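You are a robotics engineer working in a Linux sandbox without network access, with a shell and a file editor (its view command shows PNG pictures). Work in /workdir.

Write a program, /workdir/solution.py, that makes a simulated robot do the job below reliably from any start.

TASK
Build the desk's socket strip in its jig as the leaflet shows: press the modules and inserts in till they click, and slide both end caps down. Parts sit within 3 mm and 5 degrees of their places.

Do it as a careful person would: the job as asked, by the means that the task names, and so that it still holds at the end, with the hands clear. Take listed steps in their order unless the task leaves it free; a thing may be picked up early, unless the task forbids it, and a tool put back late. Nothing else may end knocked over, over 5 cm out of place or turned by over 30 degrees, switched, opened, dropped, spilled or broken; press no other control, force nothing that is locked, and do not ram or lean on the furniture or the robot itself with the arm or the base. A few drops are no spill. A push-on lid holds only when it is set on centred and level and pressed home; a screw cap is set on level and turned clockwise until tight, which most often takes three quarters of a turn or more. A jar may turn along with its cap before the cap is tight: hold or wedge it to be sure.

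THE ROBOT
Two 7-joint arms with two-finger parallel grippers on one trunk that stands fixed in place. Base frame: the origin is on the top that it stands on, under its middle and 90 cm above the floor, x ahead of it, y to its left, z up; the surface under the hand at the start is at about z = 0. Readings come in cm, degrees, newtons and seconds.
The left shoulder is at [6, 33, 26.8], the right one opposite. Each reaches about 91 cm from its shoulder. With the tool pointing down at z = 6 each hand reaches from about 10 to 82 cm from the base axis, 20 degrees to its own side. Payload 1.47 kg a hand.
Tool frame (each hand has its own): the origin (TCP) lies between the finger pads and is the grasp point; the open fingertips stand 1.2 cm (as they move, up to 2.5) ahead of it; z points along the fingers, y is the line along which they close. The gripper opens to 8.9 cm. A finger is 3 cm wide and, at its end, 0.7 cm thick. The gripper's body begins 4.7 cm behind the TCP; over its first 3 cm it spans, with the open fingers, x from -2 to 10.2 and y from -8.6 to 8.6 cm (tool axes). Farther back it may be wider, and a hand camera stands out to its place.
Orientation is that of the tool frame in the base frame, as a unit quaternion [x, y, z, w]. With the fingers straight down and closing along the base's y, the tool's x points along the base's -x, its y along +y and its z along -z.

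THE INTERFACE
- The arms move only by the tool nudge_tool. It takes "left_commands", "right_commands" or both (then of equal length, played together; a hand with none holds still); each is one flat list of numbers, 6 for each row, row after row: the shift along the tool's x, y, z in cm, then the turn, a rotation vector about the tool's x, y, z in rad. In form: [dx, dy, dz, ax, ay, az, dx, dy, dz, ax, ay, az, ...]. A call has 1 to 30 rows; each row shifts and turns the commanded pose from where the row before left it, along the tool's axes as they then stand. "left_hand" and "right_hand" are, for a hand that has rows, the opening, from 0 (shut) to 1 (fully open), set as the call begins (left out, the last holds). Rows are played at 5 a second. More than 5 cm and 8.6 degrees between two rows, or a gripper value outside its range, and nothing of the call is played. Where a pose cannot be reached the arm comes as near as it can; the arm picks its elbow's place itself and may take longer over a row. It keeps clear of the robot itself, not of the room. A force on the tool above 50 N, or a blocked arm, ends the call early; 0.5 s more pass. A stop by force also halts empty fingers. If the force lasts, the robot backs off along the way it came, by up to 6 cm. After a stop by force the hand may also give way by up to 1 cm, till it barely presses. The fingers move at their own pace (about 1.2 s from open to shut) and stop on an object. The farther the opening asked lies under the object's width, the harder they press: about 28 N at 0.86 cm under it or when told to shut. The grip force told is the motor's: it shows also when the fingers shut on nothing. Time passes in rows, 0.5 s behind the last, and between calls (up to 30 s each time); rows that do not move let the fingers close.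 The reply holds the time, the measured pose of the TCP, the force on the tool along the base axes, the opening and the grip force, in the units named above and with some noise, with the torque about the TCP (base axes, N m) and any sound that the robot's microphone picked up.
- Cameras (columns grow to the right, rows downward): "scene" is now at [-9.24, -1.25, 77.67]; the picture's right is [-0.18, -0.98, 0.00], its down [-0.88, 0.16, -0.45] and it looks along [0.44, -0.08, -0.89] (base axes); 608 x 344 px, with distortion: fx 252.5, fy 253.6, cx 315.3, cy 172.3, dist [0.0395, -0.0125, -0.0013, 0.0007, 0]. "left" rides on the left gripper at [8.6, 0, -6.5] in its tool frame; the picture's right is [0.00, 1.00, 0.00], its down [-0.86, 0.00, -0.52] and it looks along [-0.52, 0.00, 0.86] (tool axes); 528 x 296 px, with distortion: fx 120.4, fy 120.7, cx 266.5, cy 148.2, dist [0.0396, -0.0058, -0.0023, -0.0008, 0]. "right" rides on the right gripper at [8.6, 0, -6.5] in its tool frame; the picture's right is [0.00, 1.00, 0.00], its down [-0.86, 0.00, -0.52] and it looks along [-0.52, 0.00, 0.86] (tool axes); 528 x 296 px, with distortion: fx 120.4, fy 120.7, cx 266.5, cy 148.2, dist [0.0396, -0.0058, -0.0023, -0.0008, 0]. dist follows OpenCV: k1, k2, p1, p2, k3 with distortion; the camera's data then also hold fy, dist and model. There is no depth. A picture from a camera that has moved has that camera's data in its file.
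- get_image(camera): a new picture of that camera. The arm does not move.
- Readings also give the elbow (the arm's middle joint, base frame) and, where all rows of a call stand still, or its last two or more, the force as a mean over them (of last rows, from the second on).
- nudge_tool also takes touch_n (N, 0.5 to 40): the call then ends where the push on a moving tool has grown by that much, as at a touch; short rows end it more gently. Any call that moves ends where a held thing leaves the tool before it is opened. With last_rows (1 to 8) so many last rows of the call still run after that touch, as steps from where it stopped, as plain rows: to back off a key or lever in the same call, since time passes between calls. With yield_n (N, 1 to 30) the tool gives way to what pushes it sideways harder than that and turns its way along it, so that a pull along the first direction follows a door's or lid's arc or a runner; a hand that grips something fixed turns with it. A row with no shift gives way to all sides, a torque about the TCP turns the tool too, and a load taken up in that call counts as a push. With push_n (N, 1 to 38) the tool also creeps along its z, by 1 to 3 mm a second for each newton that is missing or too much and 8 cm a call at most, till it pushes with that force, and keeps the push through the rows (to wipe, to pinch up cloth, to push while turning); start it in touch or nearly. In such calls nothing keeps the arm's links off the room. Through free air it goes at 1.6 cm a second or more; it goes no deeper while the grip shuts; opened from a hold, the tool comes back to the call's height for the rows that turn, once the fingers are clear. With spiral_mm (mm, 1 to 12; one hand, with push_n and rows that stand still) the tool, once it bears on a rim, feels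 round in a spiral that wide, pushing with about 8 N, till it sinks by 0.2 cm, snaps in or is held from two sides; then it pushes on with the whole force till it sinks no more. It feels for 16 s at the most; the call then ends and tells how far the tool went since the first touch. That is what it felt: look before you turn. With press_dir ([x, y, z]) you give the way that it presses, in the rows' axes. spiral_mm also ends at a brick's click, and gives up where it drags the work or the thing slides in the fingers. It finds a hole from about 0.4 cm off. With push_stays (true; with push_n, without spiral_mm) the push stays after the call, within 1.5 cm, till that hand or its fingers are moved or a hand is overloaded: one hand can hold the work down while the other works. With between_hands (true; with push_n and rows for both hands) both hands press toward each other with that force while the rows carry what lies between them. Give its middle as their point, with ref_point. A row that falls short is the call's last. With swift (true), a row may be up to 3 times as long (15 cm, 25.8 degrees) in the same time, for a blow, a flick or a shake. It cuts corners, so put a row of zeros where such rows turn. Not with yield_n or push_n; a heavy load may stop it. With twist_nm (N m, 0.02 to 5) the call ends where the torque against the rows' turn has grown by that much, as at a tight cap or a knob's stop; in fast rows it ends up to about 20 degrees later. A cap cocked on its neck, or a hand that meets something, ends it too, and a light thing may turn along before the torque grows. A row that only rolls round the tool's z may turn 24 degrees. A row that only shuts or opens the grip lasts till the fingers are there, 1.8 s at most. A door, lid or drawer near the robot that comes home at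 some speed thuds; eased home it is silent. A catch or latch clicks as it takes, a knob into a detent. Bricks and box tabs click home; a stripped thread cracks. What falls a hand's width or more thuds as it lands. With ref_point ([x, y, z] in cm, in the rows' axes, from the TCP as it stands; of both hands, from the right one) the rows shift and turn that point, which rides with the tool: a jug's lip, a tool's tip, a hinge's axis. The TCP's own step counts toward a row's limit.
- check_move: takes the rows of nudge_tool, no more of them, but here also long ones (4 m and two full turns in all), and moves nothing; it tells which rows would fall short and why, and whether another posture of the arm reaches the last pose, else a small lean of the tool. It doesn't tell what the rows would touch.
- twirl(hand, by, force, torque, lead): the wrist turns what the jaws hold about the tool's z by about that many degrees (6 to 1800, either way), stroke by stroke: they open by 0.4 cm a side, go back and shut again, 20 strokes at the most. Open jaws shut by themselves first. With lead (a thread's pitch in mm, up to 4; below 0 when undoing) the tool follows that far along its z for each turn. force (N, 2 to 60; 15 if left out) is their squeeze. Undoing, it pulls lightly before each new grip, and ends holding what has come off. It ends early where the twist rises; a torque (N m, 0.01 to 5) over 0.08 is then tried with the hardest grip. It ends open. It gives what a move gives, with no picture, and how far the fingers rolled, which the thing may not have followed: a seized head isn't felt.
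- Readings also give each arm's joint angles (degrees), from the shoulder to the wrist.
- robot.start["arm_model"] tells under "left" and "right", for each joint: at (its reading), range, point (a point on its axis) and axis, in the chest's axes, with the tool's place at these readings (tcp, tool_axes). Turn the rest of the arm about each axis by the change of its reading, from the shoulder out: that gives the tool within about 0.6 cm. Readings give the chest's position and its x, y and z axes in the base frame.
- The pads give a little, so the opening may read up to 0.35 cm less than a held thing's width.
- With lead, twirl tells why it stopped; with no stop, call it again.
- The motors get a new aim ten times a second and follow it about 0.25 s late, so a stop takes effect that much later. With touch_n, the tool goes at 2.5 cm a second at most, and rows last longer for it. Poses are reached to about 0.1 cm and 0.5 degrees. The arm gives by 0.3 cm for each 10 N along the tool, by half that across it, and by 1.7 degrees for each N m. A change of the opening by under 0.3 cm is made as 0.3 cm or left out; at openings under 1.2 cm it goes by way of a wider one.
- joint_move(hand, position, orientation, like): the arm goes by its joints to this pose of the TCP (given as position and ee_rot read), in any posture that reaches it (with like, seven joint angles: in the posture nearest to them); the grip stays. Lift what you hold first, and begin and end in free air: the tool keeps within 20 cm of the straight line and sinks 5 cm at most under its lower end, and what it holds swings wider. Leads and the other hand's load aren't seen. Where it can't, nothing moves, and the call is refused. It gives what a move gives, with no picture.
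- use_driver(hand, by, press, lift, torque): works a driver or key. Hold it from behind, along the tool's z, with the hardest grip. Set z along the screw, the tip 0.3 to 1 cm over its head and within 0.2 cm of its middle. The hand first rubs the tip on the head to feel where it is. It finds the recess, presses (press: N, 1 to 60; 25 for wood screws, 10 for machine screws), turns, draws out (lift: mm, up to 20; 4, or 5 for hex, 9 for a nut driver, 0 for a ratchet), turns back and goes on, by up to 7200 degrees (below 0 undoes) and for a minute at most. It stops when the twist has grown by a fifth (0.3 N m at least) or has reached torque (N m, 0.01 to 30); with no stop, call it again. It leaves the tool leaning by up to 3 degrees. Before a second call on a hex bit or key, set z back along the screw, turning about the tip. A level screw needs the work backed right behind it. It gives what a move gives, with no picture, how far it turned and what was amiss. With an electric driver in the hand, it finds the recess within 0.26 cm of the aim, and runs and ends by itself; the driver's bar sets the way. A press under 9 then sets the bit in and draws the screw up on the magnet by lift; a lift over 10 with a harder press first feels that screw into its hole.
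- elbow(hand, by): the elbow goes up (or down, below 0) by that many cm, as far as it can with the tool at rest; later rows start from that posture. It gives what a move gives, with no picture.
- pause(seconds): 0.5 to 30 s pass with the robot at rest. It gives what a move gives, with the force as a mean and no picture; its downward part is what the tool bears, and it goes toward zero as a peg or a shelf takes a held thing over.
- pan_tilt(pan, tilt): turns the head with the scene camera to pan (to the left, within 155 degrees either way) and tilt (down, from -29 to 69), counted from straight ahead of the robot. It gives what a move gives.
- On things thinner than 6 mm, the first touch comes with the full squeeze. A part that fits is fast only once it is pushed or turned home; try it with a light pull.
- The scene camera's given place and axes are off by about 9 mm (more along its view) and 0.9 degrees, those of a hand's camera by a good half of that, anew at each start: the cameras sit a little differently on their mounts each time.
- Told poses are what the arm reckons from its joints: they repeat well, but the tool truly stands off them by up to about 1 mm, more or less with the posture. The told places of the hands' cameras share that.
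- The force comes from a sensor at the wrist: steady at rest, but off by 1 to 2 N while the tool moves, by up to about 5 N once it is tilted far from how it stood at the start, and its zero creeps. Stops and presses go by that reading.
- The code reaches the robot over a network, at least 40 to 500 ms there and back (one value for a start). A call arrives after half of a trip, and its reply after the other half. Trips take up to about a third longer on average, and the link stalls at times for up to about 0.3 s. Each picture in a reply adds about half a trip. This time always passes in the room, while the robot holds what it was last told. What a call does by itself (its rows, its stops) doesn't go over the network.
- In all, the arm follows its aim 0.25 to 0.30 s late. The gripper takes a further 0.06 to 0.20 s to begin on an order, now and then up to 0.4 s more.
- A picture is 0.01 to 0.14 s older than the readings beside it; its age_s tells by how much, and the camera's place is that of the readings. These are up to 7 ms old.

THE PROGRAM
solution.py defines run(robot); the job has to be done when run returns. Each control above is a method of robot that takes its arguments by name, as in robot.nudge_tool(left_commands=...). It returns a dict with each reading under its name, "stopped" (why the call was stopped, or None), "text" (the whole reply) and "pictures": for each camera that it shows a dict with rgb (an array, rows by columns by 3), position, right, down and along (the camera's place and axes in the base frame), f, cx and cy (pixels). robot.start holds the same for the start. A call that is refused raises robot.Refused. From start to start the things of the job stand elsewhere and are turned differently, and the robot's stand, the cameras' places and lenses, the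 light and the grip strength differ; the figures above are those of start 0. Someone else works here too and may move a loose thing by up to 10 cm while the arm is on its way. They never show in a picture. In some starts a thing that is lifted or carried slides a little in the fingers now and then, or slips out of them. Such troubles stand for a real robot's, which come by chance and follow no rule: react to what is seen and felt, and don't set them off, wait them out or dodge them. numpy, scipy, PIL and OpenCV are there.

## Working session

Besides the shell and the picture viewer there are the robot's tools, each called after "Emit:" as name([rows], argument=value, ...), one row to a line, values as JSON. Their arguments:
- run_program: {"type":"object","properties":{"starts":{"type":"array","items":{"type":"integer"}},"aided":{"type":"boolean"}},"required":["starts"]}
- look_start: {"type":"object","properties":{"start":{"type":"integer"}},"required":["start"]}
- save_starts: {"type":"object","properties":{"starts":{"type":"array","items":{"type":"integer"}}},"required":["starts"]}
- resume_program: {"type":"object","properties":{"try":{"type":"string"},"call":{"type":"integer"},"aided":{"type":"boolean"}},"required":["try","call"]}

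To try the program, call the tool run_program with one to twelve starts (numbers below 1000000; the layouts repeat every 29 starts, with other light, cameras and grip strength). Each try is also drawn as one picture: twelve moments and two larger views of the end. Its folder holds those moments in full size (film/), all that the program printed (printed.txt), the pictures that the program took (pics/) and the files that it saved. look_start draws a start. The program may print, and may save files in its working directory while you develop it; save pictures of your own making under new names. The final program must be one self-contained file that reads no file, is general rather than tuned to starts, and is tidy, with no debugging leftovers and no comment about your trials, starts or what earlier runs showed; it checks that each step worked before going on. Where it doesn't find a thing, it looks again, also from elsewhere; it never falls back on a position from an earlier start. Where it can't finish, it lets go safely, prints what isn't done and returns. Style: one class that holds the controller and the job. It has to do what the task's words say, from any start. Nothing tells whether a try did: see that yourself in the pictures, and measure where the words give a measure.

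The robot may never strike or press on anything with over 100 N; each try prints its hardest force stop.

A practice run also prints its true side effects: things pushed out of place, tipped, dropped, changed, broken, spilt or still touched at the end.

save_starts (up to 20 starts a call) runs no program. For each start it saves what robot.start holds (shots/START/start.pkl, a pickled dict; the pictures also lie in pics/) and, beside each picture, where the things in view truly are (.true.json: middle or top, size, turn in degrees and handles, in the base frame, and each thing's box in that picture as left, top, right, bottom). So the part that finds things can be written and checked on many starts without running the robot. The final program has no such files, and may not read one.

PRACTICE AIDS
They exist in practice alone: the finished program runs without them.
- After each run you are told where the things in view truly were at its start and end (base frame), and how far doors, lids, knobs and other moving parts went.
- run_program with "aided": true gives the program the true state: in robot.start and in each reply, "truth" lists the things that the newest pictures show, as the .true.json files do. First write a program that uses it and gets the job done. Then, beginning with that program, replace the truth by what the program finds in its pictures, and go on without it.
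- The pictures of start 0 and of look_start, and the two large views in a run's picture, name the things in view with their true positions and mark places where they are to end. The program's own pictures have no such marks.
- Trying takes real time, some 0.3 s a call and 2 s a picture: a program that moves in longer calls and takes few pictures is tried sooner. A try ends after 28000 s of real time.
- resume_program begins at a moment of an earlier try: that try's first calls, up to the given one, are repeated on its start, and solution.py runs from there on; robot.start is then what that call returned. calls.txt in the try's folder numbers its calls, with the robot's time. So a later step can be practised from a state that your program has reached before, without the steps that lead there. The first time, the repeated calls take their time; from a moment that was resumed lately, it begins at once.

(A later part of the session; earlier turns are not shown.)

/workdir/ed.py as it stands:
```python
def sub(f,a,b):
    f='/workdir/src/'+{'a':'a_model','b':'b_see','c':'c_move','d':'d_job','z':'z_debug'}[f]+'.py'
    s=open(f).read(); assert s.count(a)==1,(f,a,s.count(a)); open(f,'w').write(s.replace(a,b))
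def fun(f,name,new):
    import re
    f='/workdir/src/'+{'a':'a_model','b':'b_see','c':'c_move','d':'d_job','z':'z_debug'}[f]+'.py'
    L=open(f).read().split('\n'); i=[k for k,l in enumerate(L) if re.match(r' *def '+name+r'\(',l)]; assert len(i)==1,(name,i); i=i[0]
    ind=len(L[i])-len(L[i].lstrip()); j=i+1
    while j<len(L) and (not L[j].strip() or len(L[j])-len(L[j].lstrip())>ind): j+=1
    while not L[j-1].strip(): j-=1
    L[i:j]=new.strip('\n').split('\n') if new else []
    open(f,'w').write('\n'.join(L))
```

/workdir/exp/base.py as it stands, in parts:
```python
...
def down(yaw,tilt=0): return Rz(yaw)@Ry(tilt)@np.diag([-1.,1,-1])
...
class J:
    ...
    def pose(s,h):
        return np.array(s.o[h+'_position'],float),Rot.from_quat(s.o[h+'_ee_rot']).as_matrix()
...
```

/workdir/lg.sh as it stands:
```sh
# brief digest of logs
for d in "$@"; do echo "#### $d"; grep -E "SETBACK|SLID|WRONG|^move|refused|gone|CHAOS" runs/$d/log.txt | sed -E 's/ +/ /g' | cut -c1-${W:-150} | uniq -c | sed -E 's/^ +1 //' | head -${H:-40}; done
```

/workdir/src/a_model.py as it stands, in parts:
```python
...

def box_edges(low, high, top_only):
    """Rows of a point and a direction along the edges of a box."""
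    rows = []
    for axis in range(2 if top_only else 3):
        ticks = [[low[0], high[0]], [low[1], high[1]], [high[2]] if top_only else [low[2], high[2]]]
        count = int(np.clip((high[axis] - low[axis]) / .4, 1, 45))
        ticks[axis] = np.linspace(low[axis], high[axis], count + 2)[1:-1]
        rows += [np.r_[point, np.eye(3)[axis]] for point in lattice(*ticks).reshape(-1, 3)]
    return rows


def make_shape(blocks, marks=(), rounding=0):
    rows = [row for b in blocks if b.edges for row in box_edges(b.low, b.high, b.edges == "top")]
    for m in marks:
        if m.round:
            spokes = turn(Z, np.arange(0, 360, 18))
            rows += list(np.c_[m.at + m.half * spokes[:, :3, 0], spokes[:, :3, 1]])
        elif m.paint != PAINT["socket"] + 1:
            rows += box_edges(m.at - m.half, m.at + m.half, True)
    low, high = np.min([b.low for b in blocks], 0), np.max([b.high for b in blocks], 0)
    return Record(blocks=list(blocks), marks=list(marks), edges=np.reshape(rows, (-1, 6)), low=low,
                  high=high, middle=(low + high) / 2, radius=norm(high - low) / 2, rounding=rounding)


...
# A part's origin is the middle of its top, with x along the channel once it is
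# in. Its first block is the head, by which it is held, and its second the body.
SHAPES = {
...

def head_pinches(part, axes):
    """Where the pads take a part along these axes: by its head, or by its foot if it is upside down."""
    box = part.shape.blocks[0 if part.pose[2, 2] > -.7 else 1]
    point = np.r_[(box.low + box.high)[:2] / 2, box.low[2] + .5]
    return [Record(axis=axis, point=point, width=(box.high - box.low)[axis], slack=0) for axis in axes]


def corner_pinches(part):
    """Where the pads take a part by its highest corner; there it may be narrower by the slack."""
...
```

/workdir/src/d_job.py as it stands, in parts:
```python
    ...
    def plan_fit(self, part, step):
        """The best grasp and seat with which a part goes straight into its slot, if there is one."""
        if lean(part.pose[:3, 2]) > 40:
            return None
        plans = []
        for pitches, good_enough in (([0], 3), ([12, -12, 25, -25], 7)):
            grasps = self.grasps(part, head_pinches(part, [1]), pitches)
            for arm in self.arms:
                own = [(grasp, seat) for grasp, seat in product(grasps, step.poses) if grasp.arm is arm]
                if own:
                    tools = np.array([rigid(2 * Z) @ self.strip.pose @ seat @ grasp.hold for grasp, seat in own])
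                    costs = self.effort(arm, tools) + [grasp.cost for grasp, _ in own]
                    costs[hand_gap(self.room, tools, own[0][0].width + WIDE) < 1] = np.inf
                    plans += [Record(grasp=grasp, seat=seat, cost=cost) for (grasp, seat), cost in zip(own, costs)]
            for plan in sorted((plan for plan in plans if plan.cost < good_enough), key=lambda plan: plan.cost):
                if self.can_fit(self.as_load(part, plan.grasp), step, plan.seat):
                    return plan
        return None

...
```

Emit:
run_program(starts=[232,233,234,235,239,240,242,244,246,249,253,255], aided=true)

```text
start 232: the program ran to its end; ended at 1265 s after 838 calls; force stops 0; side effects: none; picture: runs/017_start232/film.png
truly, at the start (base frame, cm): channel end cap middle [21.5, 23.2, 3.1], turned 90.0 degrees; channel end cap middle [38.8, -23.4, 3.1], turned -128.0 degrees; switch module middle [28.6, -14.7, 3.1], turned 165.0 degrees; fuse module middle [41.4, 5.7, 3.1], turned 7.0 degrees; white mains module middle [39.7, 14.5, 2.9], turned 127.0 degrees; white mains module middle [30.7, -1.0, 2.9], turned 63.0 degrees; red mains module middle [30.0, 16.8, 2.9], turned -132.0 degrees; charging module middle [42.0, -11.8, 2.9], turned 94.0 degrees; network module middle [22.1, -32.0, 2.7], turned -143.0 degrees; network insert middle [23.3, 18.7, 2.0], turned -135.0 degrees; network insert middle [36.4, -3.1, 2.0], turned 179.0 degrees; socket strip leaflet middle [56.9, -4.8, 13.3], turned -90.0 degrees; spray bottle trigger middle [64.9, 36.7, 22.5], turned to -0.0 degrees (shut 0.0, open 20.0); spray bottle middle [64.2, 40.3, 13.5], turned 101.0 degrees; green assembly board middle [28.5, 0.0, 1.1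], turned -90.0 degrees; sponge middle [38.0, 46.0, 1.6]
truly, at the end (base frame, cm): channel end cap middle [21.6, 13.7, 3.1], turned 90.0 degrees; channel end cap middle [21.6, -13.9, 3.1], turned -90.0 degrees; switch module middle [21.6, 11.2, 3.5], turned -90.0 degrees; fuse module middle [21.6, 8.9, 3.5], turned -90.0 degrees; white mains module middle [21.6, 1.1, 3.3], turned 90.0 degrees; white mains module middle [21.6, 5.6, 3.3], turned 90.0 degrees; red mains module middle [21.6, -3.4, 3.3], turned -90.0 degrees; charging module middle [21.6, -6.8, 3.3], turned -90.0 degrees; network module middle [21.6, -10.2, 3.3], turned -90.0 degrees; network insert middle [21.6, -9.1, 5.1], turned 90.0 degrees; network insert middle [21.6, -11.3, 5.1], turned -90.0 degrees; sponge middle [38.0, 46.0, 1.6]
truly, parts that move: spray bottle trigger turns from 0 (shut) to 20 (open) degrees: -0 at the start, -0 to -0 on the way, -0 at the end; left desk cable flap turns from 0 (shut) to 105 (open) degrees: -0 at the start, -0 to -0 on the way, -0 at the end
The socket strip is built.
real 1391 cpu 58

start 233: the program ran to its end; ended at 1240 s after 855 calls; force stops 0; side effects: none; picture: runs/017_start233/film.png
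truly, at the start (base frame, cm): channel end cap middle [21.7, 31.7, 3.1], turned -41.0 degrees; channel end cap middle [16.3, -12.9, 3.1], turned -13.0 degrees; switch module middle [40.9, -9.6, 3.1], turned -43.0 degrees; fuse module middle [30.6, 17.2, 3.1], turned -50.0 degrees; white mains module middle [39.4, 22.3, 2.9], turned 124.0 degrees; white mains module middle [31.9, -12.5, 2.9], turned 81.0 degrees; red mains module middle [30.8, 26.1, 2.9], turned -116.0 degrees; charging module middle [24.2, -12.5, 2.9], turned -4.0 degrees; network module middle [25.9, -26.9, 2.7], turned -98.0 degrees; network insert middle [43.4, 12.5, 1.2], turned -5.0 degrees; network insert middle [29.8, -1.7, 2.0], turned 10.0 degrees; spray bottle trigger middle [62.5, 35.8, 22.5], turned to -0.0 degrees (shut 0.0, open 20.0); socket strip leaflet middle [57.5, 0.8, 13.3], turned -90.0 degrees; spray bottle middle [60.5, 38.9, 13.5], turned 124.0 degrees; green assembly board middle [28.5, 5.0, 1.1], turned -90.0 degrees; socket strip channel middle [21.5, 5.0, 2.6], turned -90.0 degrees
truly, at the end (base frame, cm): channel end cap middle [21.5, 18.7, 3.1], turned 90.0 degrees; channel end cap middle [21.5, -8.8, 3.1], turned -90.0 degrees; switch module middle [21.5, 16.2, 3.5], turned -90.0 degrees; fuse module middle [21.5, 14.0, 3.5], turned -90.0 degrees; white mains module middle [21.5, 10.6, 3.3], turned 90.0 degrees; white mains module middle [21.5, 6.1, 3.3], turned -90.0 degrees; red mains module middle [21.5, 1.6, 3.3], turned -90.0 degrees; charging module middle [21.6, -1.8, 3.3], turned -90.0 degrees; network module middle [21.6, -5.2, 3.3], turned -90.0 degrees; network insert middle [21.6, -6.3, 5.1], turned -90.0 degrees; network insert middle [21.6,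 -4.1, 5.1], turned -90.0 degrees; sponge middle [38.0, 51.0, 1.6]
truly, parts that move: spray bottle trigger turns from 0 (shut) to 20 (open) degrees: -0 at the start, -0 to -0 on the way, -0 at the end; left desk cable flap turns from 0 (shut) to 105 (open) degrees: -0 at the start, -0 to -0 on the way, -0 at the end
The socket strip is built.
real 1367 cpu 64

start 234: the program ran to its end; ended at 1283 s after 862 calls; force stops 0; side effects: none; picture: runs/017_start234/film.png
truly, at the start (base frame, cm): channel end cap middle [22.0, 24.7, 3.1], turned 21.0 degrees; channel end cap middle [16.2, -6.7, 1.3], turned -5.0 degrees; switch module middle [27.8, -13.5, 3.1], turned 64.0 degrees; fuse module middle [44.2, 16.9, 3.1], turned 0.0 degrees; white mains module middle [45.5, 26.9, 2.9], turned -113.0 degrees; white mains module middle [46.7, -3.5, 2.9], turned 74.0 degrees; red mains module middle [34.1, 26.8, 2.9], turned -143.0 degrees; charging module middle [38.7, 13.8, 2.9], turned 0.0 degrees; network module middle [38.3, -22.7, 2.9], turned 61.0 degrees; network insert middle [39.1, 8.5, 2.0], turned -156.0 degrees; network insert middle [38.4, -6.2, 2.0], turned 79.0 degrees; socket strip leaflet middle [61.6, 1.8, 13.3], turned -91.0 degrees; green assembly board middle [33.5, 5.0, 1.1], turned -90.0 degrees; socket strip channel middle [26.5, 5.0, 2.6], turned -90.0 degrees; spray bottle trigger middle [73.7, 33.6, 22.5], turned to -0.0 degrees (shut 0.0, open 20.0); sponge middle [43.0, 51.0, 1.6]
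truly, at the end (base frame, cm): channel end cap middle [26.4, 18.8, 3.1], turned 90.0 degrees; channel end cap middle [26.5, -8.8, 3.1], turned -90.0 degrees; switch module middle [26.5, 16.2, 3.5], turned 90.0 degrees; fuse module middle [26.5, 14.0, 3.5], turned 90.0 degrees; white mains module middle [26.5, 6.1, 3.3], turned 91.0 degrees; white mains module middle [26.5, 10.6, 3.3], turned 90.0 degrees; red mains module middle [26.5, 1.6, 3.3], turned 90.0 degrees; charging module middle [26.5, -1.8, 3.3], turned -90.0 degrees; network module middle [26.5, -5.1, 3.3], turned 90.0 degrees; network insert middle [26.5, -6.2, 5.1], turned 90.0 degrees; network insert middle [26.5, -4.0, 5.1], turned 90.0 degrees; sponge middle [43.0, 51.0, 1.6]
truly, parts that move: spray bottle trigger turns from 0 (shut) to 20 (open) degrees: -0 at the start, -0 to -0 on the way, -0 at the end; left desk cable flap turns from 0 (shut) to 105 (open) degrees: -0 at the start, -0 to -0 on the way, -0 at the end
The socket strip is built.
real 1383 cpu 60

start 235: the program ran to its end; ended at 1686 s after 890 calls; force stops 0; side effects: none; picture: runs/017_start235/film.png
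truly, at the start (base frame, cm): channel end cap middle [50.5, 19.4, 1.4], turned -141.0 degrees; channel end cap middle [46.3, -33.2, 3.1], turned 68.0 degrees; switch module middle [34.9, -20.1, 3.1], turned -127.0 degrees; fuse module middle [31.9, 7.8, 3.1], turned 12.0 degrees; white mains module middle [46.4, 3.6, 2.9], turned -35.0 degrees; white mains module middle [43.0, -20.5, 2.9], turned -109.0 degrees; red mains module middle [46.0, 13.2, 2.9], turned -60.0 degrees; charging module middle [38.9, -1.6, 2.9], turned 178.0 degrees; network module middle [18.0, -26.7, 2.6], turned -8.0 degrees; network insert middle [39.4, 3.5, 2.0], turned -149.0 degrees; network insert middle [34.3, -11.9, 2.0], turned -80.0 degrees; socket strip channel middle [26.5, -10.0, 2.6], turned -90.0 degrees; green assembly board middle [33.5, -10.0, 1.1], turned -90.0 degrees; spray bottle trigger middle [70.3, 26.1, 22.5], turned to -0.0 degrees (shut 0.0, open 20.0); socket strip leaflet middle [62.2, -10.5, 13.3], turned -92.0 degrees; sponge middle [43.0, 36.0, 1.6]
truly, at the end (base frame, cm): channel end cap middle [26.6, 3.8, 3.1], turned 90.0 degrees; channel end cap middle [26.4, -23.8, 3.1], turned -91.0 degrees; switch module middle [26.5, 1.3, 3.5], turned -90.0 degrees; fuse module middle [26.5, -1.0, 3.5], turned -90.0 degrees; white mains module middle [26.5, -4.4, 3.3], turned -90.0 degrees; white mains module middle [26.5, -8.9, 3.3], turned -90.0 degrees; red mains module middle [26.5, -13.4, 3.4], turned -90.0 degrees; charging module middle [26.5, -16.7, 3.3], turned -90.0 degrees; network module middle [26.5, -20.1, 3.3], turned -90.0 degrees; network insert middle [26.5, -19.0, 5.1], turned 89.0 degrees; network insert middle [26.4, -21.2, 5.1], turned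 -90.0 degrees
truly, parts that move: spray bottle trigger turns from 0 (shut) to 20 (open) degrees: -0 at the start, -0 to -0 on the way, -0 at the end; left desk cable flap turns from 0 (shut) to 105 (open) degrees: -0 at the start, -0 to -0 on the way, -0 at the end
The socket strip is built.
real 1838 cpu 67

start 239: the program ran to its end; ended at 1281 s after 669 calls; force stops 0; side effects: none; picture: runs/017_start239/film.png
truly, at the start (base frame, cm): channel end cap middle [33.1, 32.3, 3.1], turned 113.0 degrees; channel end cap middle [30.1, -25.4, 3.1], turned 135.0 degrees; switch module middle [23.1, -11.8, 3.1], turned -97.0 degrees; fuse module middle [39.7, 6.3, 3.1], turned 113.0 degrees; white mains module middle [39.7, 25.4, 2.9], turned -35.0 degrees; white mains module middle [30.3, -0.2, 2.9], turned -114.0 degrees; red mains module middle [32.9, 8.5, 2.9], turned -94.0 degrees; charging module middle [27.8, 23.6, 2.9], turned 72.0 degrees; network module middle [41.6, -22.6, 2.9], turned -51.0 degrees; network insert middle [39.8, 16.3, 2.0], turned 75.0 degrees; network insert middle [40.7, -10.9, 2.0], turned -153.0 degrees; socket strip leaflet middle [54.9, 4.2, 13.3], turned -92.0 degrees; spray bottle trigger middle [63.4, 38.7, 22.5], turned to -0.0 degrees (shut 0.0, open 20.0); green assembly board middle [28.5, 5.0, 1.1], turned -90.0 degrees; spray bottle middle [62.2, 42.2, 13.5], turned 110.0 degrees; socket strip channel middle [21.5, 5.0, 2.6], turned -90.0 degrees
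truly, at the end (base frame, cm): channel end cap middle [21.5, 18.7, 3.1], turned 90.0 degrees; channel end cap middle [21.4, -8.8, 3.1], turned -90.0 degrees; switch module middle [21.5, 16.2, 3.5], turned -90.0 degrees; fuse module middle [21.5, 14.0, 3.5], turned 90.0 degrees; white mains module middle [21.5, 6.1, 3.3], turned -90.0 degrees; white mains module middle [21.5, 10.6, 3.3], turned -91.0 degrees; red mains module middle [21.5, 1.6, 3.3], turned -90.0 degrees; charging module middle [21.5, -1.8, 3.3], turned -90.0 degrees; network module middle [21.5, -5.2, 3.3], turned -90.0 degrees; network insert middle [21.5, -4.1, 5.1], turned 91.0 degrees; network insert middle [21.5, -6.3, 5.1], turned 89.0 degrees; sponge middle [38.0, 51.0, 1.6]
truly, parts that move: spray bottle trigger turns from 0 (shut) to 20 (open) degrees: -0 at the start, -0 to -0 on the way, -0 at the end; left desk cable flap turns from 0 (shut) to 105 (open) degrees: -0 at the start, -0 to -0 on the way, -0 at the end
The socket strip is built.
real 1412 cpu 44

start 240: the program ran to its end; ended at 1107 s after 691 calls; force stops 0; side effects: none; picture: runs/017_start240/film.png
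truly, at the start (base frame, cm): channel end cap middle [41.5, 25.3, 3.1], turned 103.0 degrees; channel end cap middle [31.0, -30.3, 3.1], turned -19.0 degrees; switch module middle [34.5, -22.0, 3.1], turned -90.0 degrees; fuse module middle [34.8, 3.8, 3.1], turned -16.0 degrees; white mains module middle [40.0, 10.5, 2.9], turned -90.0 degrees; white mains module middle [40.8, -12.8, 2.9], turned -166.0 degrees; red mains module middle [36.5, 19.0, 2.9], turned -90.0 degrees; charging module middle [33.0, -2.9, 2.9], turned 173.0 degrees; network module middle [18.1, -27.3, 2.6], turned 80.0 degrees; network insert middle [45.5, 7.7, 2.0], turned -92.0 degrees; network insert middle [47.2, -6.3, 2.0], turned 140.0 degrees; spray bottle trigger middle [67.5, 30.9, 22.5], turned to -0.0 degrees (shut 0.0, open 20.0); socket strip leaflet middle [62.9, -5.0, 13.3], turned -94.0 degrees; socket strip channel middle [26.5, -5.0, 2.6], turned -90.0 degrees; green assembly board middle [33.5, -5.0, 1.1], turned -90.0 degrees; spray bottle middle [67.8, 34.6, 13.5], turned 86.0 degrees
truly, at the end (base frame, cm): channel end cap middle [26.5, 8.7, 3.1], turned 90.0 degrees; channel end cap middle [26.6, -18.8, 3.1], turned -89.0 degrees; switch module middle [26.5, 6.2, 3.5], turned 90.0 degrees; fuse module middle [26.5, 4.0, 3.5], turned 90.0 degrees; white mains module middle [26.5, 0.6, 3.3], turned -90.0 degrees; red mains module middle [26.5, -8.4, 3.3], turned -90.0 degrees; charging module middle [26.6, -11.8, 3.3], turned 91.0 degrees; network module middle [26.6, -15.2, 3.3], turned 90.0 degrees; network insert middle [26.6, -14.1, 5.1], turned -90.0 degrees; network insert middle [26.6, -16.3, 5.1], turned 91.0 degrees; sponge middle [43.0, 41.0, 1.6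]
truly, parts that move: spray bottle trigger turns from 0 (shut) to 20 (open) degrees: -0 at the start, -0 to -0 on the way, -0 at the end; left desk cable flap turns from 0 (shut) to 105 (open) degrees: -0 at the start, -0 to -0 on the way, -0 at the end
The socket strip is built.
real 1272 cpu 49

start 242: the program ran to its end; ended at 1533 s after 802 calls; force stops 0; side effects: none; picture: runs/017_start242/film.png
truly, at the start (base frame, cm): channel end cap middle [15.1, 12.7, 1.4], turned -85.0 degrees; channel end cap middle [45.1, -23.2, 3.1], turned -69.0 degrees; switch module middle [34.5, -12.0, 3.1], turned -90.0 degrees; fuse module middle [35.9, 21.9, 3.1], turned 36.0 degrees; white mains module middle [44.5, 20.9, 2.9], turned -113.0 degrees; white mains module middle [40.1, -6.8, 2.9], turned -173.0 degrees; red mains module middle [36.5, 29.0, 2.9], turned -90.0 degrees; charging module middle [46.6, -2.6, 2.9], turned 150.0 degrees; network module middle [18.2, -24.2, 2.6], turned 80.0 degrees; network insert middle [31.1, 29.3, 2.0], turned -92.0 degrees; network insert middle [42.5, -12.0, 2.0], turned -90.0 degrees; socket strip leaflet middle [62.5, -6.4, 13.3], turned -92.0 degrees; green assembly board middle [33.5, 5.0, 1.1], turned -90.0 degrees; socket strip channel middle [26.5, 5.0, 2.6], turned -90.0 degrees; spray bottle trigger middle [69.4, 41.5, 22.5], turned to -0.0 degrees (shut 0.0, open 20.0); sponge middle [43.0, 51.0, 1.6]
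truly, at the end (base frame, cm): channel end cap middle [26.6, -8.8, 3.1], turned -90.0 degrees; channel end cap middle [26.6, 18.8, 3.1], turned 90.0 degrees; switch module middle [26.6, 16.2, 3.5], turned -90.0 degrees; fuse module middle [26.6, 14.0, 3.5], turned -90.0 degrees; white mains module middle [26.6, 10.6, 3.3], turned 90.0 degrees; white mains module middle [26.6, 6.1, 3.3], turned 90.0 degrees; red mains module middle [26.6, 1.6, 3.3], turned -90.0 degrees; charging module middle [26.6, -1.8, 3.3], turned 90.0 degrees; network module middle [26.6, -5.1, 3.3], turned -90.0 degrees; network insert middle [26.6, -4.0, 5.1], turned -89.0 degrees; network insert middle [26.6, -6.2, 5.1], turned -90.0 degrees; sponge middle [43.0, 51.0, 1.6]
truly, parts that move: spray bottle trigger turns from 0 (shut) to 20 (open) degrees: -0 at the start, -0 to -0 on the way, -0 at the end; left desk cable flap turns from 0 (shut) to 105 (open) degrees: -0 at the start, -0 to -0 on the way, -0 at the end
The socket strip is built.
real 1700 cpu 58

start 244: the program ran to its end; ended at 1305 s after 873 calls; force stops 0; side effects: none; picture: runs/017_start244/film.png
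truly, at the start (base frame, cm): channel end cap middle [28.9, 26.1, 1.3], turned -83.0 degrees; channel end cap middle [38.5, -31.5, 3.1], turned -153.0 degrees; switch module middle [34.1, -24.3, 3.1], turned -121.0 degrees; fuse module middle [29.7, -4.7, 3.1], turned 99.0 degrees; white mains module middle [37.0, 4.4, 2.9], turned 47.0 degrees; white mains module middle [40.8, -14.5, 2.9], turned -64.0 degrees; red mains module middle [28.3, 10.2, 2.9], turned -89.0 degrees; charging module middle [39.4, 11.3, 2.9], turned 76.0 degrees; network module middle [33.1, -40.7, 2.9], turned -85.0 degrees; network insert middle [28.3, 0.6, 2.0], turned -42.0 degrees; network insert middle [28.8, -15.6, 2.0], turned -72.0 degrees; socket strip leaflet middle [57.5, -12.3, 13.3], turned -90.0 degrees; green assembly board middle [28.5, -10.0, 1.1], turned -90.0 degrees; spray bottle trigger middle [68.0, 23.5, 22.5], turned to -0.0 degrees (shut 0.0, open 20.0); socket strip channel middle [21.5, -10.0, 2.6], turned -90.0 degrees; spray bottle middle [65.0, 25.6, 13.5], turned 144.0 degrees
truly, at the end (base frame, cm): channel end cap middle [21.4, 3.8, 3.1], turned 90.0 degrees; channel end cap middle [21.5, -23.8, 3.1], turned -90.0 degrees; switch module middle [21.5, 1.3, 3.5], turned -90.0 degrees; fuse module middle [21.5, -1.0, 3.5], turned 90.0 degrees; white mains module middle [21.5, -4.3, 3.3], turned 90.0 degrees; white mains module middle [21.5, -8.8, 3.3], turned -90.0 degrees; red mains module middle [21.5, -13.3, 3.3], turned -90.0 degrees; charging module middle [21.5, -16.7, 3.3], turned -90.0 degrees; network module middle [21.5, -20.1, 3.3], turned 90.0 degrees; network insert middle [21.5, -19.0, 5.1], turned -90.0 degrees; network insert middle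 [21.5, -21.2, 5.1], turned -90.0 degrees; sponge middle [38.0, 36.0, 1.6]
truly, parts that move: spray bottle trigger turns from 0 (shut) to 20 (open) degrees: -0 at the start, -0 to -0 on the way, -0 at the end; left desk cable flap turns from 0 (shut) to 105 (open) degrees: -0 at the start, -0 to -0 on the way, -0 at the end
The socket strip is built.
real 1435 cpu 61

start 246: the program ran to its end; ended at 1543 s after 820 calls; force stops 0; side effects: none; picture: runs/017_start246/film.png
truly, at the start (base frame, cm): channel end cap middle [25.5, 34.5, 1.3], turned -106.0 degrees; switch module middle [28.5, -6.5, 3.1], turned 156.0 degrees; fuse module middle [40.1, 7.0, 3.1], turned -53.0 degrees; white mains module middle [40.7, 18.0, 2.9], turned -159.0 degrees; white mains module middle [37.4, -7.4, 2.9], turned -173.0 degrees; red mains module middle [30.5, 22.6, 2.9], turned 108.0 degrees; charging module middle [42.1, 1.5, 2.9], turned 75.0 degrees; network module middle [39.5, -28.1, 2.9], turned 114.0 degrees; network insert middle [31.8, 15.9, 2.0], turned 105.0 degrees; network insert middle [40.0, -14.4, 2.0], turned -122.0 degrees; spray bottle trigger middle [62.4, 32.5, 22.5], turned to -0.0 degrees (shut 0.0, open 20.0); spray bottle middle [61.7, 36.1, 13.5], turned 100.0 degrees; socket strip leaflet middle [58.0, 1.8, 13.3], turned -93.0 degrees; sponge middle [38.0, 46.0, 1.6]; green assembly board middle [28.5, 0.0, 1.1], turned -90.0 degrees; socket strip channel middle [21.5, 0.0, 2.6], turned -90.0 degrees
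truly, at the end (base frame, cm): channel end cap middle [21.6, -13.8, 3.1], turned -90.0 degrees; channel end cap middle [21.5, 13.8, 3.1], turned 90.0 degrees; switch module middle [21.5, 11.3, 3.5], turned 90.0 degrees; fuse module middle [21.5, 9.0, 3.5], turned -89.0 degrees; white mains module middle [21.5, 1.2, 3.3], turned -90.0 degrees; white mains module middle [21.5, 5.7, 3.3], turned -89.0 degrees; red mains module middle [21.5, -3.3, 3.3], turned 90.0 degrees; charging module middle [21.6, -6.7, 3.3], turned 89.0 degrees; network module middle [21.6, -10.1, 3.3], turned 90.0 degrees; network insert middle [21.6, -9.0, 5.1], turned 90.0 degrees; network insert middle [21.6, -11.2, 5.1], turned -90.0 degrees; sponge middle [38.0, 46.0, 1.6]
truly, parts that move: spray bottle trigger turns from 0 (shut) to 20 (open) degrees: -0 at the start, -0 to -0 on the way, -0 at the end; left desk cable flap turns from 0 (shut) to 105 (open) degrees: -0 at the start, -0 to -0 on the way, -0 at the end
The socket strip is built.
real 1584 cpu 57

start 249: the program ran to its end; ended at 1476 s after 815 calls; force stops 0; side effects: none; picture: runs/017_start249/film.png
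truly, at the start (base frame, cm): channel end cap middle [15.2, 21.6, 1.3], turned 2.0 degrees; channel end cap middle [44.6, -28.4, 3.1], turned 55.0 degrees; switch module middle [40.6, -17.8, 3.1], turned -102.0 degrees; fuse module middle [43.9, 6.4, 3.1], turned 110.0 degrees; white mains module middle [36.5, 15.3, 2.9], turned -7.0 degrees; white mains module middle [35.0, -7.3, 2.9], turned 69.0 degrees; red mains module middle [46.2, 18.3, 2.9], turned -64.0 degrees; charging module middle [44.0, -1.0, 2.9], turned -171.0 degrees; network module middle [18.5, -18.3, 2.7], turned 41.0 degrees; network insert middle [37.8, 10.0, 2.0], turned 138.0 degrees; network insert middle [41.2, -13.6, 2.0], turned 31.0 degrees; spray bottle trigger middle [64.8, 30.2, 22.5], turned to -0.0 degrees (shut 0.0, open 20.0); socket strip channel middle [26.5, 0.0, 2.6], turned -90.0 degrees; green assembly board middle [33.5, 0.0, 1.1], turned -90.0 degrees; socket strip leaflet middle [62.3, -8.5, 13.3], turned -94.0 degrees; spray bottle middle [65.2, 33.9, 13.5], turned 84.0 degrees
truly, at the end (base frame, cm): channel end cap middle [26.5, -13.8, 3.1], turned -90.0 degrees; channel end cap middle [26.6, 13.8, 3.1], turned 90.0 degrees; switch module middle [26.6, 11.2, 3.5], turned -90.0 degrees; fuse module middle [26.6, 9.0, 3.5], turned 90.0 degrees; white mains module middle [26.6, 5.6, 3.3], turned -90.0 degrees; white mains module middle [26.6, 1.1, 3.3], turned 90.0 degrees; red mains module middle [26.6, -3.4, 3.3], turned -90.0 degrees; charging module middle [26.6, -6.8, 3.3], turned 90.0 degrees; network module middle [26.6, -10.1, 3.3], turned 90.0 degrees; network insert middle [26.6, -9.0, 5.1], turned 89.0 degrees; network insert middle [26.6, -11.2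, 5.1], turned 89.0 degrees; sponge middle [43.0, 46.0, 1.6]
truly, parts that move: spray bottle trigger turns from 0 (shut) to 20 (open) degrees: -0 at the start, -0 to -0 on the way, -0 at the end; left desk cable flap turns from 0 (shut) to 105 (open) degrees: -0 at the start, -0 to -0 on the way, -0 at the end
The socket strip is built.
real 1582 cpu 57

start 253: the program ran to its end; ended at 2230 s after 1411 calls; force stops 0; side effects: none; picture: runs/017_start253/film.png
truly, at the start (base frame, cm): channel end cap middle [23.6, 19.2, 3.1], turned 3.0 degrees; channel end cap middle [21.5, -25.2, 3.1], turned 15.0 degrees; switch module middle [38.4, -5.8, 3.1], turned -76.0 degrees; fuse module middle [40.8, 3.5, 3.1], turned -163.0 degrees; white mains module middle [40.0, 10.5, 2.9], turned -90.0 degrees; white mains module middle [43.5, -15.2, 2.9], turned -4.0 degrees; red mains module middle [32.6, 19.6, 2.9], turned -26.0 degrees; charging module middle [49.6, 12.2, 1.4], turned -178.0 degrees; network module middle [41.2, -37.1, 2.7], turned -147.0 degrees; network insert middle [45.0, 2.0, 2.0], turned 53.0 degrees; network insert middle [33.6, -11.5, 2.0], turned -146.0 degrees; spray bottle trigger middle [67.0, 26.0, 22.5], turned to -0.0 degrees (shut 0.0, open 20.0); socket strip leaflet middle [62.0, -5.0, 13.3], turned -88.0 degrees; socket strip channel middle [26.5, -5.0, 2.6], turned -90.0 degrees; green assembly board middle [33.5, -5.0, 1.1], turned -90.0 degrees; sponge middle [43.0, 41.0, 1.6]
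truly, at the end (base frame, cm): channel end cap middle [26.6, -18.8, 3.1], turned -89.0 degrees; channel end cap middle [26.5, 8.8, 3.1], turned 90.0 degrees; switch module middle [26.5, 6.3, 3.5], turned -90.0 degrees; fuse module middle [26.5, 4.0, 3.5], turned -90.0 degrees; white mains module middle [26.5, 0.6, 3.3], turned -90.0 degrees; white mains module middle [26.5, -3.9, 3.3], turned -90.0 degrees; red mains module middle [26.5, -8.4, 3.3], turned -90.0 degrees; charging module middle [26.5, -11.7, 3.3], turned -90.0 degrees; network module middle [26.6, -15.1, 3.3], turned -90.0 degrees; network insert middle [26.6, -16.2, 5.1], turned -90.0 degrees; network insert middle [26.6, -14.0, 5.1], turned 92.0 degrees; sponge middle [43.0, 41.0, 1.6]
truly, parts that move: spray bottle trigger turns from 0 (shut) to 20 (open) degrees: -0 at the start, -0 to -0 on the way, -0 at the end; left desk cable flap turns from 0 (shut) to 105 (open) degrees: -0 at the start, -0 to -0 on the way, -0 at the end
The socket strip is built.
real 2666 cpu 124

start 255: the program ran to its end; ended at 1460 s after 960 calls; force stops 0; side effects: none; picture: runs/017_start255/film.png
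truly, at the start (base frame, cm): channel end cap middle [22.7, 20.6, 3.1], turned -92.0 degrees; channel end cap middle [38.2, -31.2, 3.1], turned -32.0 degrees; switch module middle [37.0, -21.0, 3.1], turned 85.0 degrees; fuse module middle [36.2, 0.2, 3.1], turned 5.0 degrees; white mains module middle [36.7, 9.0, 2.9], turned 115.0 degrees; white mains module middle [35.4, -12.6, 2.9], turned -154.0 degrees; red mains module middle [46.1, 11.0, 2.9], turned -143.0 degrees; charging module middle [45.9, -8.2, 2.9], turned 11.0 degrees; network module middle [45.6, -24.3, 2.9], turned -110.0 degrees; network insert middle [44.0, 19.0, 2.0], turned -90.0 degrees; network insert middle [49.8, -16.9, 0.8], turned -161.0 degrees; socket strip leaflet middle [61.5, -2.0, 13.3], turned -89.0 degrees; spray bottle trigger middle [72.5, 26.2, 22.5], turned to -0.0 degrees (shut 0.0, open 20.0); green assembly board middle [33.5, -5.0, 1.1], turned -90.0 degrees; socket strip channel middle [26.5, -5.0, 2.6], turned -90.0 degrees; spray bottle middle [70.5, 29.3, 13.5], turned 123.0 degrees
truly, at the end (base frame, cm): channel end cap middle [26.5, 8.8, 3.1], turned 90.0 degrees; channel end cap middle [26.5, -18.8, 3.1], turned -90.0 degrees; switch module middle [26.5, 6.2, 3.5], turned 90.0 degrees; fuse module middle [26.5, 4.0, 3.5], turned -90.0 degrees; white mains module middle [26.5, 0.6, 3.3], turned 90.0 degrees; white mains module middle [26.5, -3.9, 3.3], turned -90.0 degrees; red mains module middle [26.5, -8.4, 3.3], turned -90.0 degrees; charging module middle [26.5, -11.8, 3.3], turned 90.0 degrees; network module middle [26.5, -15.1, 3.3], turned -90.0 degrees; network insert middle [26.5, -16.2, 5.1], turned 90.0 degrees; network insert middle [26.5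, -14.0, 5.1], turned 90.0 degrees; sponge middle [43.0, 41.0, 1.6]
truly, parts that move: spray bottle trigger turns from 0 (shut) to 20 (open) degrees: -0 at the start, -0 to -0 on the way, -0 at the end; left desk cable flap turns from 0 (shut) to 105 (open) degrees: -0 at the start, -0 to -0 on the way, -0 at the end
The socket strip is built.
real 1650 cpu 63
```

```bash
cd /workdir; for d in runs/017*; do echo "$d drops $(grep -E '^CHAOS' $d/log.txt | grep -vc 'CHAOS lies') snaps $(grep -c 'heard: snap' $d/log.txt) maxF $(grep -o 'F\[[^]]*\]' $d/log.txt | tr -d 'F[],' | awk '{f=sqrt($1*$1+$2*$2+$3*$3); if(f>m)m=f} END{print m}') most attempts $(grep '^=====' $d/log.txt | sed 's/ call.*//' | uniq -c | sort -n | tail -1)"; done; cat runs/017*/log.txt | grep SETBACK | grep -v "not properly" | sort | uniq -c; grep -n "^pressed" runs/017_start235/log.txt | awk '{printf "%s/%s/%s ", $2,$3,$4}'
```

```text
runs/017_start232 drops 7 snaps 9 maxF 27.0453 most attempts       4 ===== switch module
runs/017_start233 drops 7 snaps 9 maxF 27.2643 most attempts       6 ===== network insert
runs/017_start234 drops 7 snaps 9 maxF 26.2246 most attempts       7 ===== end cap
runs/017_start235 drops 5 snaps 9 maxF 27.8054 most attempts       8 ===== end cap
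runs/017_start239 drops 4 snaps 9 maxF 28.2641 most attempts       4 ===== switch module
runs/017_start240 drops 4 snaps 9 maxF 26.8933 most attempts       5 ===== network insert
runs/017_start242 drops 6 snaps 9 maxF 26.2549 most attempts       8 ===== end cap
runs/017_start244 drops 8 snaps 9 maxF 26.6257 most attempts       9 ===== end cap
runs/017_start246 drops 6 snaps 9 maxF 26.2105 most attempts       7 ===== end cap
runs/017_start249 drops 7 snaps 9 maxF 25.9014 most attempts       7 ===== end cap
runs/017_start253 drops 7 snaps 9 maxF 26.5801 most attempts      16 ===== end cap
runs/017_start255 drops 8 snaps 9 maxF 27.1015 most attempts       9 ===== network insert
      4 SETBACK a part has been moved
      5 SETBACK the arm found no way
      7 SETBACK the arm was held up
      1 SETBACK the arm would meet the robot itself
      5 SETBACK the fingers did not get around the end cap
      1 SETBACK the white mains module is not in its slot
7/1.38/0 20/0.02/1 7/1.38/0 20/-0.01/1 7/1.34/0 20/-0.00/1 7/1.30/0 20/-0.06/1 7/1.32/0 20/0.07/1 7/1.34/0 20/-0.07/1 7/1.25/0 20/-0.09/1 7/0.06/0 24/-0.08/1 7/0.03/0 24/-0.10/1 7/-0.03/0 7/-0.06/0 
```

```bash
cd /workdir && W=175 H=70 bash lg.sh 017_start253 | grep -v -E "^refused|^gone"
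```

```text
#### 017_start253
SETBACK the switch module is not properly between the fingers
move switch module [38.81 -7.78 1.97] yaw -75.7 lean 89 g/a 3.9 su 0.92 sh 0.81 right axis 1 cost 1.2/0.0 tip [ 0.6 0. -0.5] z [1. 0. 0.] to [ 36.85 -24.15 1.91] up [-1. 0. 0.
CHAOS lift switch module
CHAOS lies [33.8, -7.4, 1.9] -76.00 88
SETBACK the switch module is not properly between the fingers
move network insert [ 33.59 -11.39 2.11] yaw 34.7 lean 0 g/a 3.3 su 0.92 sh 0.73 right axis 0 cost 1.3/0.0 tip [ 0. -1.1 -1.7] z [ 0. -0. -1.] to [43.42 -5.95 3.16] up [0. 0. 
move switch module [33.68 -7.33 2.01] yaw 104.4 lean 89 g/a 3.9 su 0.89 sh 0.78 right axis 2 cost 5.1/0.0 tip [ 0.59 0.07 -1.88] z [1. 0. 0.] to [ 37.29 -22.94 1.91] up [-1. 0
move switch module [ 35.31 -23.02 1.97] yaw -0.6 lean 89 g/a 3.9 su 0.93 sh 0.76 right axis 1 cost 4.2/0.0 tip [ 0.31 -0. -1.25] z [ 0.91 -0. -0.42] to [ 35.42 -17.94 4.95] up
CHAOS lift fuse module
CHAOS lies [32.8, 7.6, 3.2] -172.00 86
SETBACK the fuse module is not properly between the fingers
move fuse module [32.64 7.54 3.25] yaw 47.9 lean 88 g/a 3.8 su 0.94 sh 0.47 right axis 0 cost 3.2/0.0 tip [ 0. 0.92 -1.42] z [ 0. 0.71 -0.71] to [ 35.41 -22.94 4.95] up [0. 0.
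SETBACK the fuse module is not properly between the fingers
move fuse module [31.87 5.98 3.24] yaw 148.4 lean 87 g/a 3.3 su 0.92 sh 0.54 left axis 0 cost 4.1/0.0 tip [ 0. -0.64 -1.14] z [ 0. -0.71 -0.71] to [43.43 22.05 4.95] up [0. 0.
move charging module [49.59 12.33 1.45] yaw 1.9 lean 79 g/a 3.9 su 0.96 sh 0.80 right axis 1 cost 2.9/0.0 tip [ 0.6 0. -1.6] z [1. 0. 0.] to [35.51 16.06 1.91] up [-1. 0. 0.]
move charging module [33.54 16.08 1.94] yaw -0.2 lean 89 g/a 3.7 su 0.95 sh 0.69 right axis 1 cost 4.0/0.0 tip [ 0.31 -0. -1.25] z [ 0.91 -0. -0.42] to [33.43 16.06 4.95] up [
CHAOS lift network module
CHAOS lies [34.5, -35.0, 3.0] -154.00 88
SETBACK the network module is not properly between the fingers
move network module [ 34.47 -34.93 3.08] yaw -153.4 lean 88 g/a 4.2 su 0.95 sh 0.76 right axis 1 cost 1.0/0.0 tip [ 1.3 0. -0.5] z [1. 0. 0.] to [35.51 16.06 3.04] up [-1. 0. 
move network module [33.4 16.12 3.09] yaw -0.5 lean 88 g/a 4.1 su 0.98 sh 0.77 right axis 1 cost 1.9/0.0 tip [ 1.18 -0. -1.05] z [ 0.91 -0. -0.42] to [42.43 11.05 4.95] up [0.
SLID [-0.45 0. ]
CHAOS lift network insert
CHAOS lies [45.0, 2.0, 2.0] 53.00 0
CHAOS lies [43.5, -6.0, 2.0] -145.00 0
SETBACK the network insert is not properly between the fingers
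CHAOS lift network insert
CHAOS lies [33.0, -10.7, 2.0] -126.00 180
CHAOS lies [26.6, -14.0, 5.1] 92.00 0
SETBACK the network insert is not properly between the fingers
move network insert [ 32.9 -10.71 2.09] yaw -126.9 lean 179 g/a 3.6 su 0.86 sh 0.58 right axis 1 cost 4.2/0.0 tip [ 0.74 0. -0.85] z [-0.42 0. 0.91] to [32.84 17.08 1.65] up [
SETBACK a part has been moved
move network insert [ 32.92 -10.67 2.1 ] yaw -122.1 lean 177 g/a 3.5 su 0.86 sh 0.52 left axis 1 cost 4.4/0.0 tip [ 0.74 0. -0.85] z [-0.42 0. 0.91] to [ 37.83 -15.97 1.65] up
move network insert [ 38.62 -14.57 1.73] yaw -119.0 lean 86 g/a 3.6 su 0.91 sh 0.93 left axis 1 cost 5.5/0.0 tip [ 0. 0. -0.4] z [ 0.91 -0. -0.42] to [37.43 9.05 3.16] up [0. 
move network insert [35.51 8.47 1.82] yaw -72.3 lean 84 g/a 3.5 su 0.91 sh 0.91 left axis 0 cost 1.1/0.0 tip [-0. -0.6 -0.4] z [-0. -1. 0.] to [33.43 14.88 1.75] up [0. 1. 0.]
move network insert [33.38 16.14 1.82] yaw -14.4 lean 86 g/a 3.5 su 0.90 sh 0.91 left axis 0 cost 5.0/0.0 tip [-0. -0.27 -0.53] z [-0. -0.91 -0.42] to [ 38.42 -14.95 3.16] up 
CHAOS lift end cap
CHAOS lies [13.9, 19.5, 2.3] 174.00 180
CHAOS lies [21.5, -25.3, 3.1] 15.00 0
SETBACK the end cap is not properly between the fingers
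SETBACK the arm was held up
SLID [-0.35 0. ]
move end cap [13.78 19.49 2.34] yaw -6.2 lean 179 g/a 3.0 su 0.91 sh 0.68 left axis 0 cost 3.2/0.0 tip [ 0.62 0.55 -2.84] z [-0. 0.42 0.91] to [ 37.64 -17.07 3.36] up [ 0. -1.
SETBACK the fingers did not get around the end cap
move end cap [13.77 19.42 2.36] yaw -5.3 lean 179 g/a 2.6 su 0.88 sh 0.70 left axis 0 cost 3.6/0.0 tip [ 0.62 0.92 -3.1 ] z [-0. 0.71 0.71] to [35.66 11.93 3.36] up [ 0. -1. 0
SETBACK the fingers did not get around the end cap
move end cap [13.76 19.44 2.34] yaw -5.9 lean 179 g/a 2.9 su 0.89 sh 0.67 right axis 0 cost 3.8/0.0 tip [ 0.62 0.25 -2.99] z [0. 0.71 0.71] to [30.21 18.45 3.36] up [ 0. -1. 0
SETBACK the fingers did not get around the end cap
move end cap [13.75 19.41 2.34] yaw -5.9 lean 179 g/a 3.0 su 0.90 sh 0.66 right axis 0 cost 4.6/0.0 tip [ 0.62 1.18 -3.47] z [0. 0.91 0.42] to [33.2 15.93 3.36] up [ 0. -1. 0.
SETBACK the fingers did not get around the end cap
move end cap [13.78 19.45 2.32] yaw -5.5 lean 179 g/a 2.7 su 0.88 sh 0.70 right axis 0 cost 4.8/0.0 tip [ 0.62 0.55 -2.84] z [-0. 0.42 0.91] to [30.98 19.79 3.36] up [ 0. -1. 
SETBACK the fingers did not get around the end cap
```

```bash
cd /workdir && python3 - <<'E'
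from ed import *
fun('a','head_pinches','''
def head_pinches(part, axes):
    """Where the pads take a part along these axes: by its head, or by its foot if it is upside down."""
    foot = [b for b in part.shape.blocks if b.high[2] < 0]
    low, high = bounds(part.shape.blocks[:1] if part.pose[2, 2] > -.7 else foot)
    point = np.r_[(low + high)[:2] / 2, low[2] + .5]
    return [Record(axis=axis, point=point, width=(high - low)[axis], slack=0) for axis in axes]
''')
sub('a','''    low, high = np.min([b.low for b in blocks], 0), np.max([b.high for b in blocks], 0)
''','''    low, high = bounds(blocks)
''')
sub('a','''def box_edges(low, high, top_only):''','''def bounds(blocks):
    return np.min([b.low for b in blocks], 0), np.max([b.high for b in blocks], 0)


def box_edges(low, high, top_only):''')
sub('a','''Its first block is the head, by which it is held, and its second the body.''','''Its first block is the head, by which it is held.''')
E
W=200 H=200 bash lg.sh 017_start253 | grep -v -E "^refused|^gone" | tail -12; n=$(grep -n "not in its slot" runs/017*/log.txt | head -1); echo $n; f=${n%%:*}; k=$(echo $n | cut -d: -f2); sed -n "$((k-22)),$((k+24))p" $f | grep -v -E " pic | joint" | cut -c1-180
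```

```text
SETBACK the arm was held up
move end cap [ 17.38 -25.46 1.91] yaw -165.4 lean 99 g/a 3.7 su 0.96 sh 0.74 left axis 1 cost 7.7/0.0 tip [ 0.34 0. -1.94] z [0.91 0. 0.42] to [30.31 18.83 2.14] up [-1. 0. 0.]
SETBACK the arm was held up
move end cap [ 17.38 -25.46 1.91] yaw -165.4 lean 99 g/a 3.7 su 0.96 sh 0.74 left axis 2 cost 11.7/0.0 tip [-0.36 1.21 -2.26] z [ 0.42 0.91 -0. ] to [35.7 10.51 2.14] up [-1. 0. 0.]
SETBACK the arm found no way
      3 refused [26.69 2.77 38. ] 32.05 0.00
SETBACK the arm found no way
      4 refused [26.68 2.73 38. ] 32.05 0.00
SETBACK the arm found no way
      4 refused [26.68 2.73 38. ] 32.05 0.00
SETBACK the arm found no way
move end cap [36.35 14.3 2.33] yaw 20.1 lean 91 g/a 3.9 su 0.95 sh 0.80 left axis 1 cost 3.3/0.0 tip [ 0.31 -0. -1.25] z [ 0.91 -0. -0.42] to [32.43 18.06 5.32] up [0. 0. 1.]
runs/017_start235/log.txt:205:SETBACK the white mains module is not in its slot
  .134 t250.2 nudge r [43.02, -20.46, 5.68] F[0.7, -0.2, 0.7] w4.89/27.3 {'right_hand': 0.0}  
  .136 t254.6 nudge r [42.95, -20.48, 12.92] F[0.4, -0.3, -0.4] w4.89/27.2 {'touch_n': 18}  
  .138 t259.5 nudge r [26.4, -8.82, 11.0] F[0.7, -0.4, -0.2] w4.89/27.7 {'touch_n': 5}  
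load 0.87 0.87 [0.05 0.  ]
truth white mains module [26.4  -8.84  8.35] yaw 90.0 lean 0 [-0.    0.04 -0.15] -90.00 0 
strip 0.75 [ 26.46 -10.     4.46]
  .140 t262.7 nudge r [26.5, -8.88, 10.47] F[0.7, 0.2, -0.1] w4.89/27.3 {'touch_n': 4}  
  .141 t264.8 nudge r [26.47, -8.79, 9.51] F[0.5, -0.1, -0.2] w4.89/27.8 {'touch_n': 4}  
  .142 t267.0 nudge r [26.46, -8.9, 8.38] F[1.0, 0.3, -0.2] w4.89/27.9 {'touch_n': 4} stopped in row 6 (right hand): the force on the tool changed by as much as was asked; the  
load 0.89 0.89 [0.05 0.  ]
truth white mains module [26.46 -8.92  5.73] yaw 90.0 lean 0 [ 0.04  0.02 -0.13] -90.00 0 
entered 0.85 [-0.   -0.05  0.  ]
  .144 t269.9 nudge r [26.52, -8.87, 8.21] F[1.1, -0.5, 1.1] w4.89/27.3 {'touch_n': 8} stopped in row 4 (right hand): the force on the tool changed by as much as was asked; the  
  .145 t271.5 nudge r [26.47, -8.84, 8.18] F[0.6, 0.3, 0.4] w6.24/0.0 {'right_hand': 0.71}  
  .146 t272.9 nudge r [26.46, -8.82, 10.28] F[0.7, 0.0, 0.5] w6.24/0.0   
  .147 t274.7 nudge r [26.74, -8.78, 10.41] F[6.4, -0.9, 1.4] w3.28/3.2 {'right_hand': 0.36}  
  .148 t275.9 nudge r [26.61, -9.14, 10.75] F[10.4, 1.7, -0.1] w3.33/4.8   
  .149 t277.4 nudge r [26.65, -9.07, 10.67] F[3.2, -0.5, -0.8] w3.2/1.3 {'touch_n': 4} stopped in row 3 (right hand): the force on the tool changed by as much as was asked; the  
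SETBACK the white mains module is not in its slot
  .150 t278.8 nudge r [26.51, -9.0, 14.51] F[0.8, 0.0, -0.1] w3.17/0.0   
===== white mains module call 150 cpu 15.81 missing {'white mains module': 1}
study [26.51 -8.88  5.56]
  .151 t281.1 nudge r [26.52, -9.01, 14.47] F[0.8, 0.0, 0.1] w8.84/0.0 {'right_hand': 1.0}  
fallen? 77.08
[26.46 -9.31  5.09] 0.03 2.08 white mains module [26.31 -9.14  5.8 ] yaw 89.5 lean 12 g/a 2.5 su 0.99 sh 0.85
part white mains module [26.31 -9.14  5.8 ] yaw 89.5 lean 12 g/a 2.5 su 0.99 sh 0.85
fit left axis 1 cost 0.6/1.2 tip [ 0.   0.  -1.8] z [ 0.  0. -1.]
  .163 t303.8 nudge l [20.03, 57.17, 35.99] F[-0.2, 0.5, 0.7] w6.29/0.0 {'left_hand': 0.71}  
```

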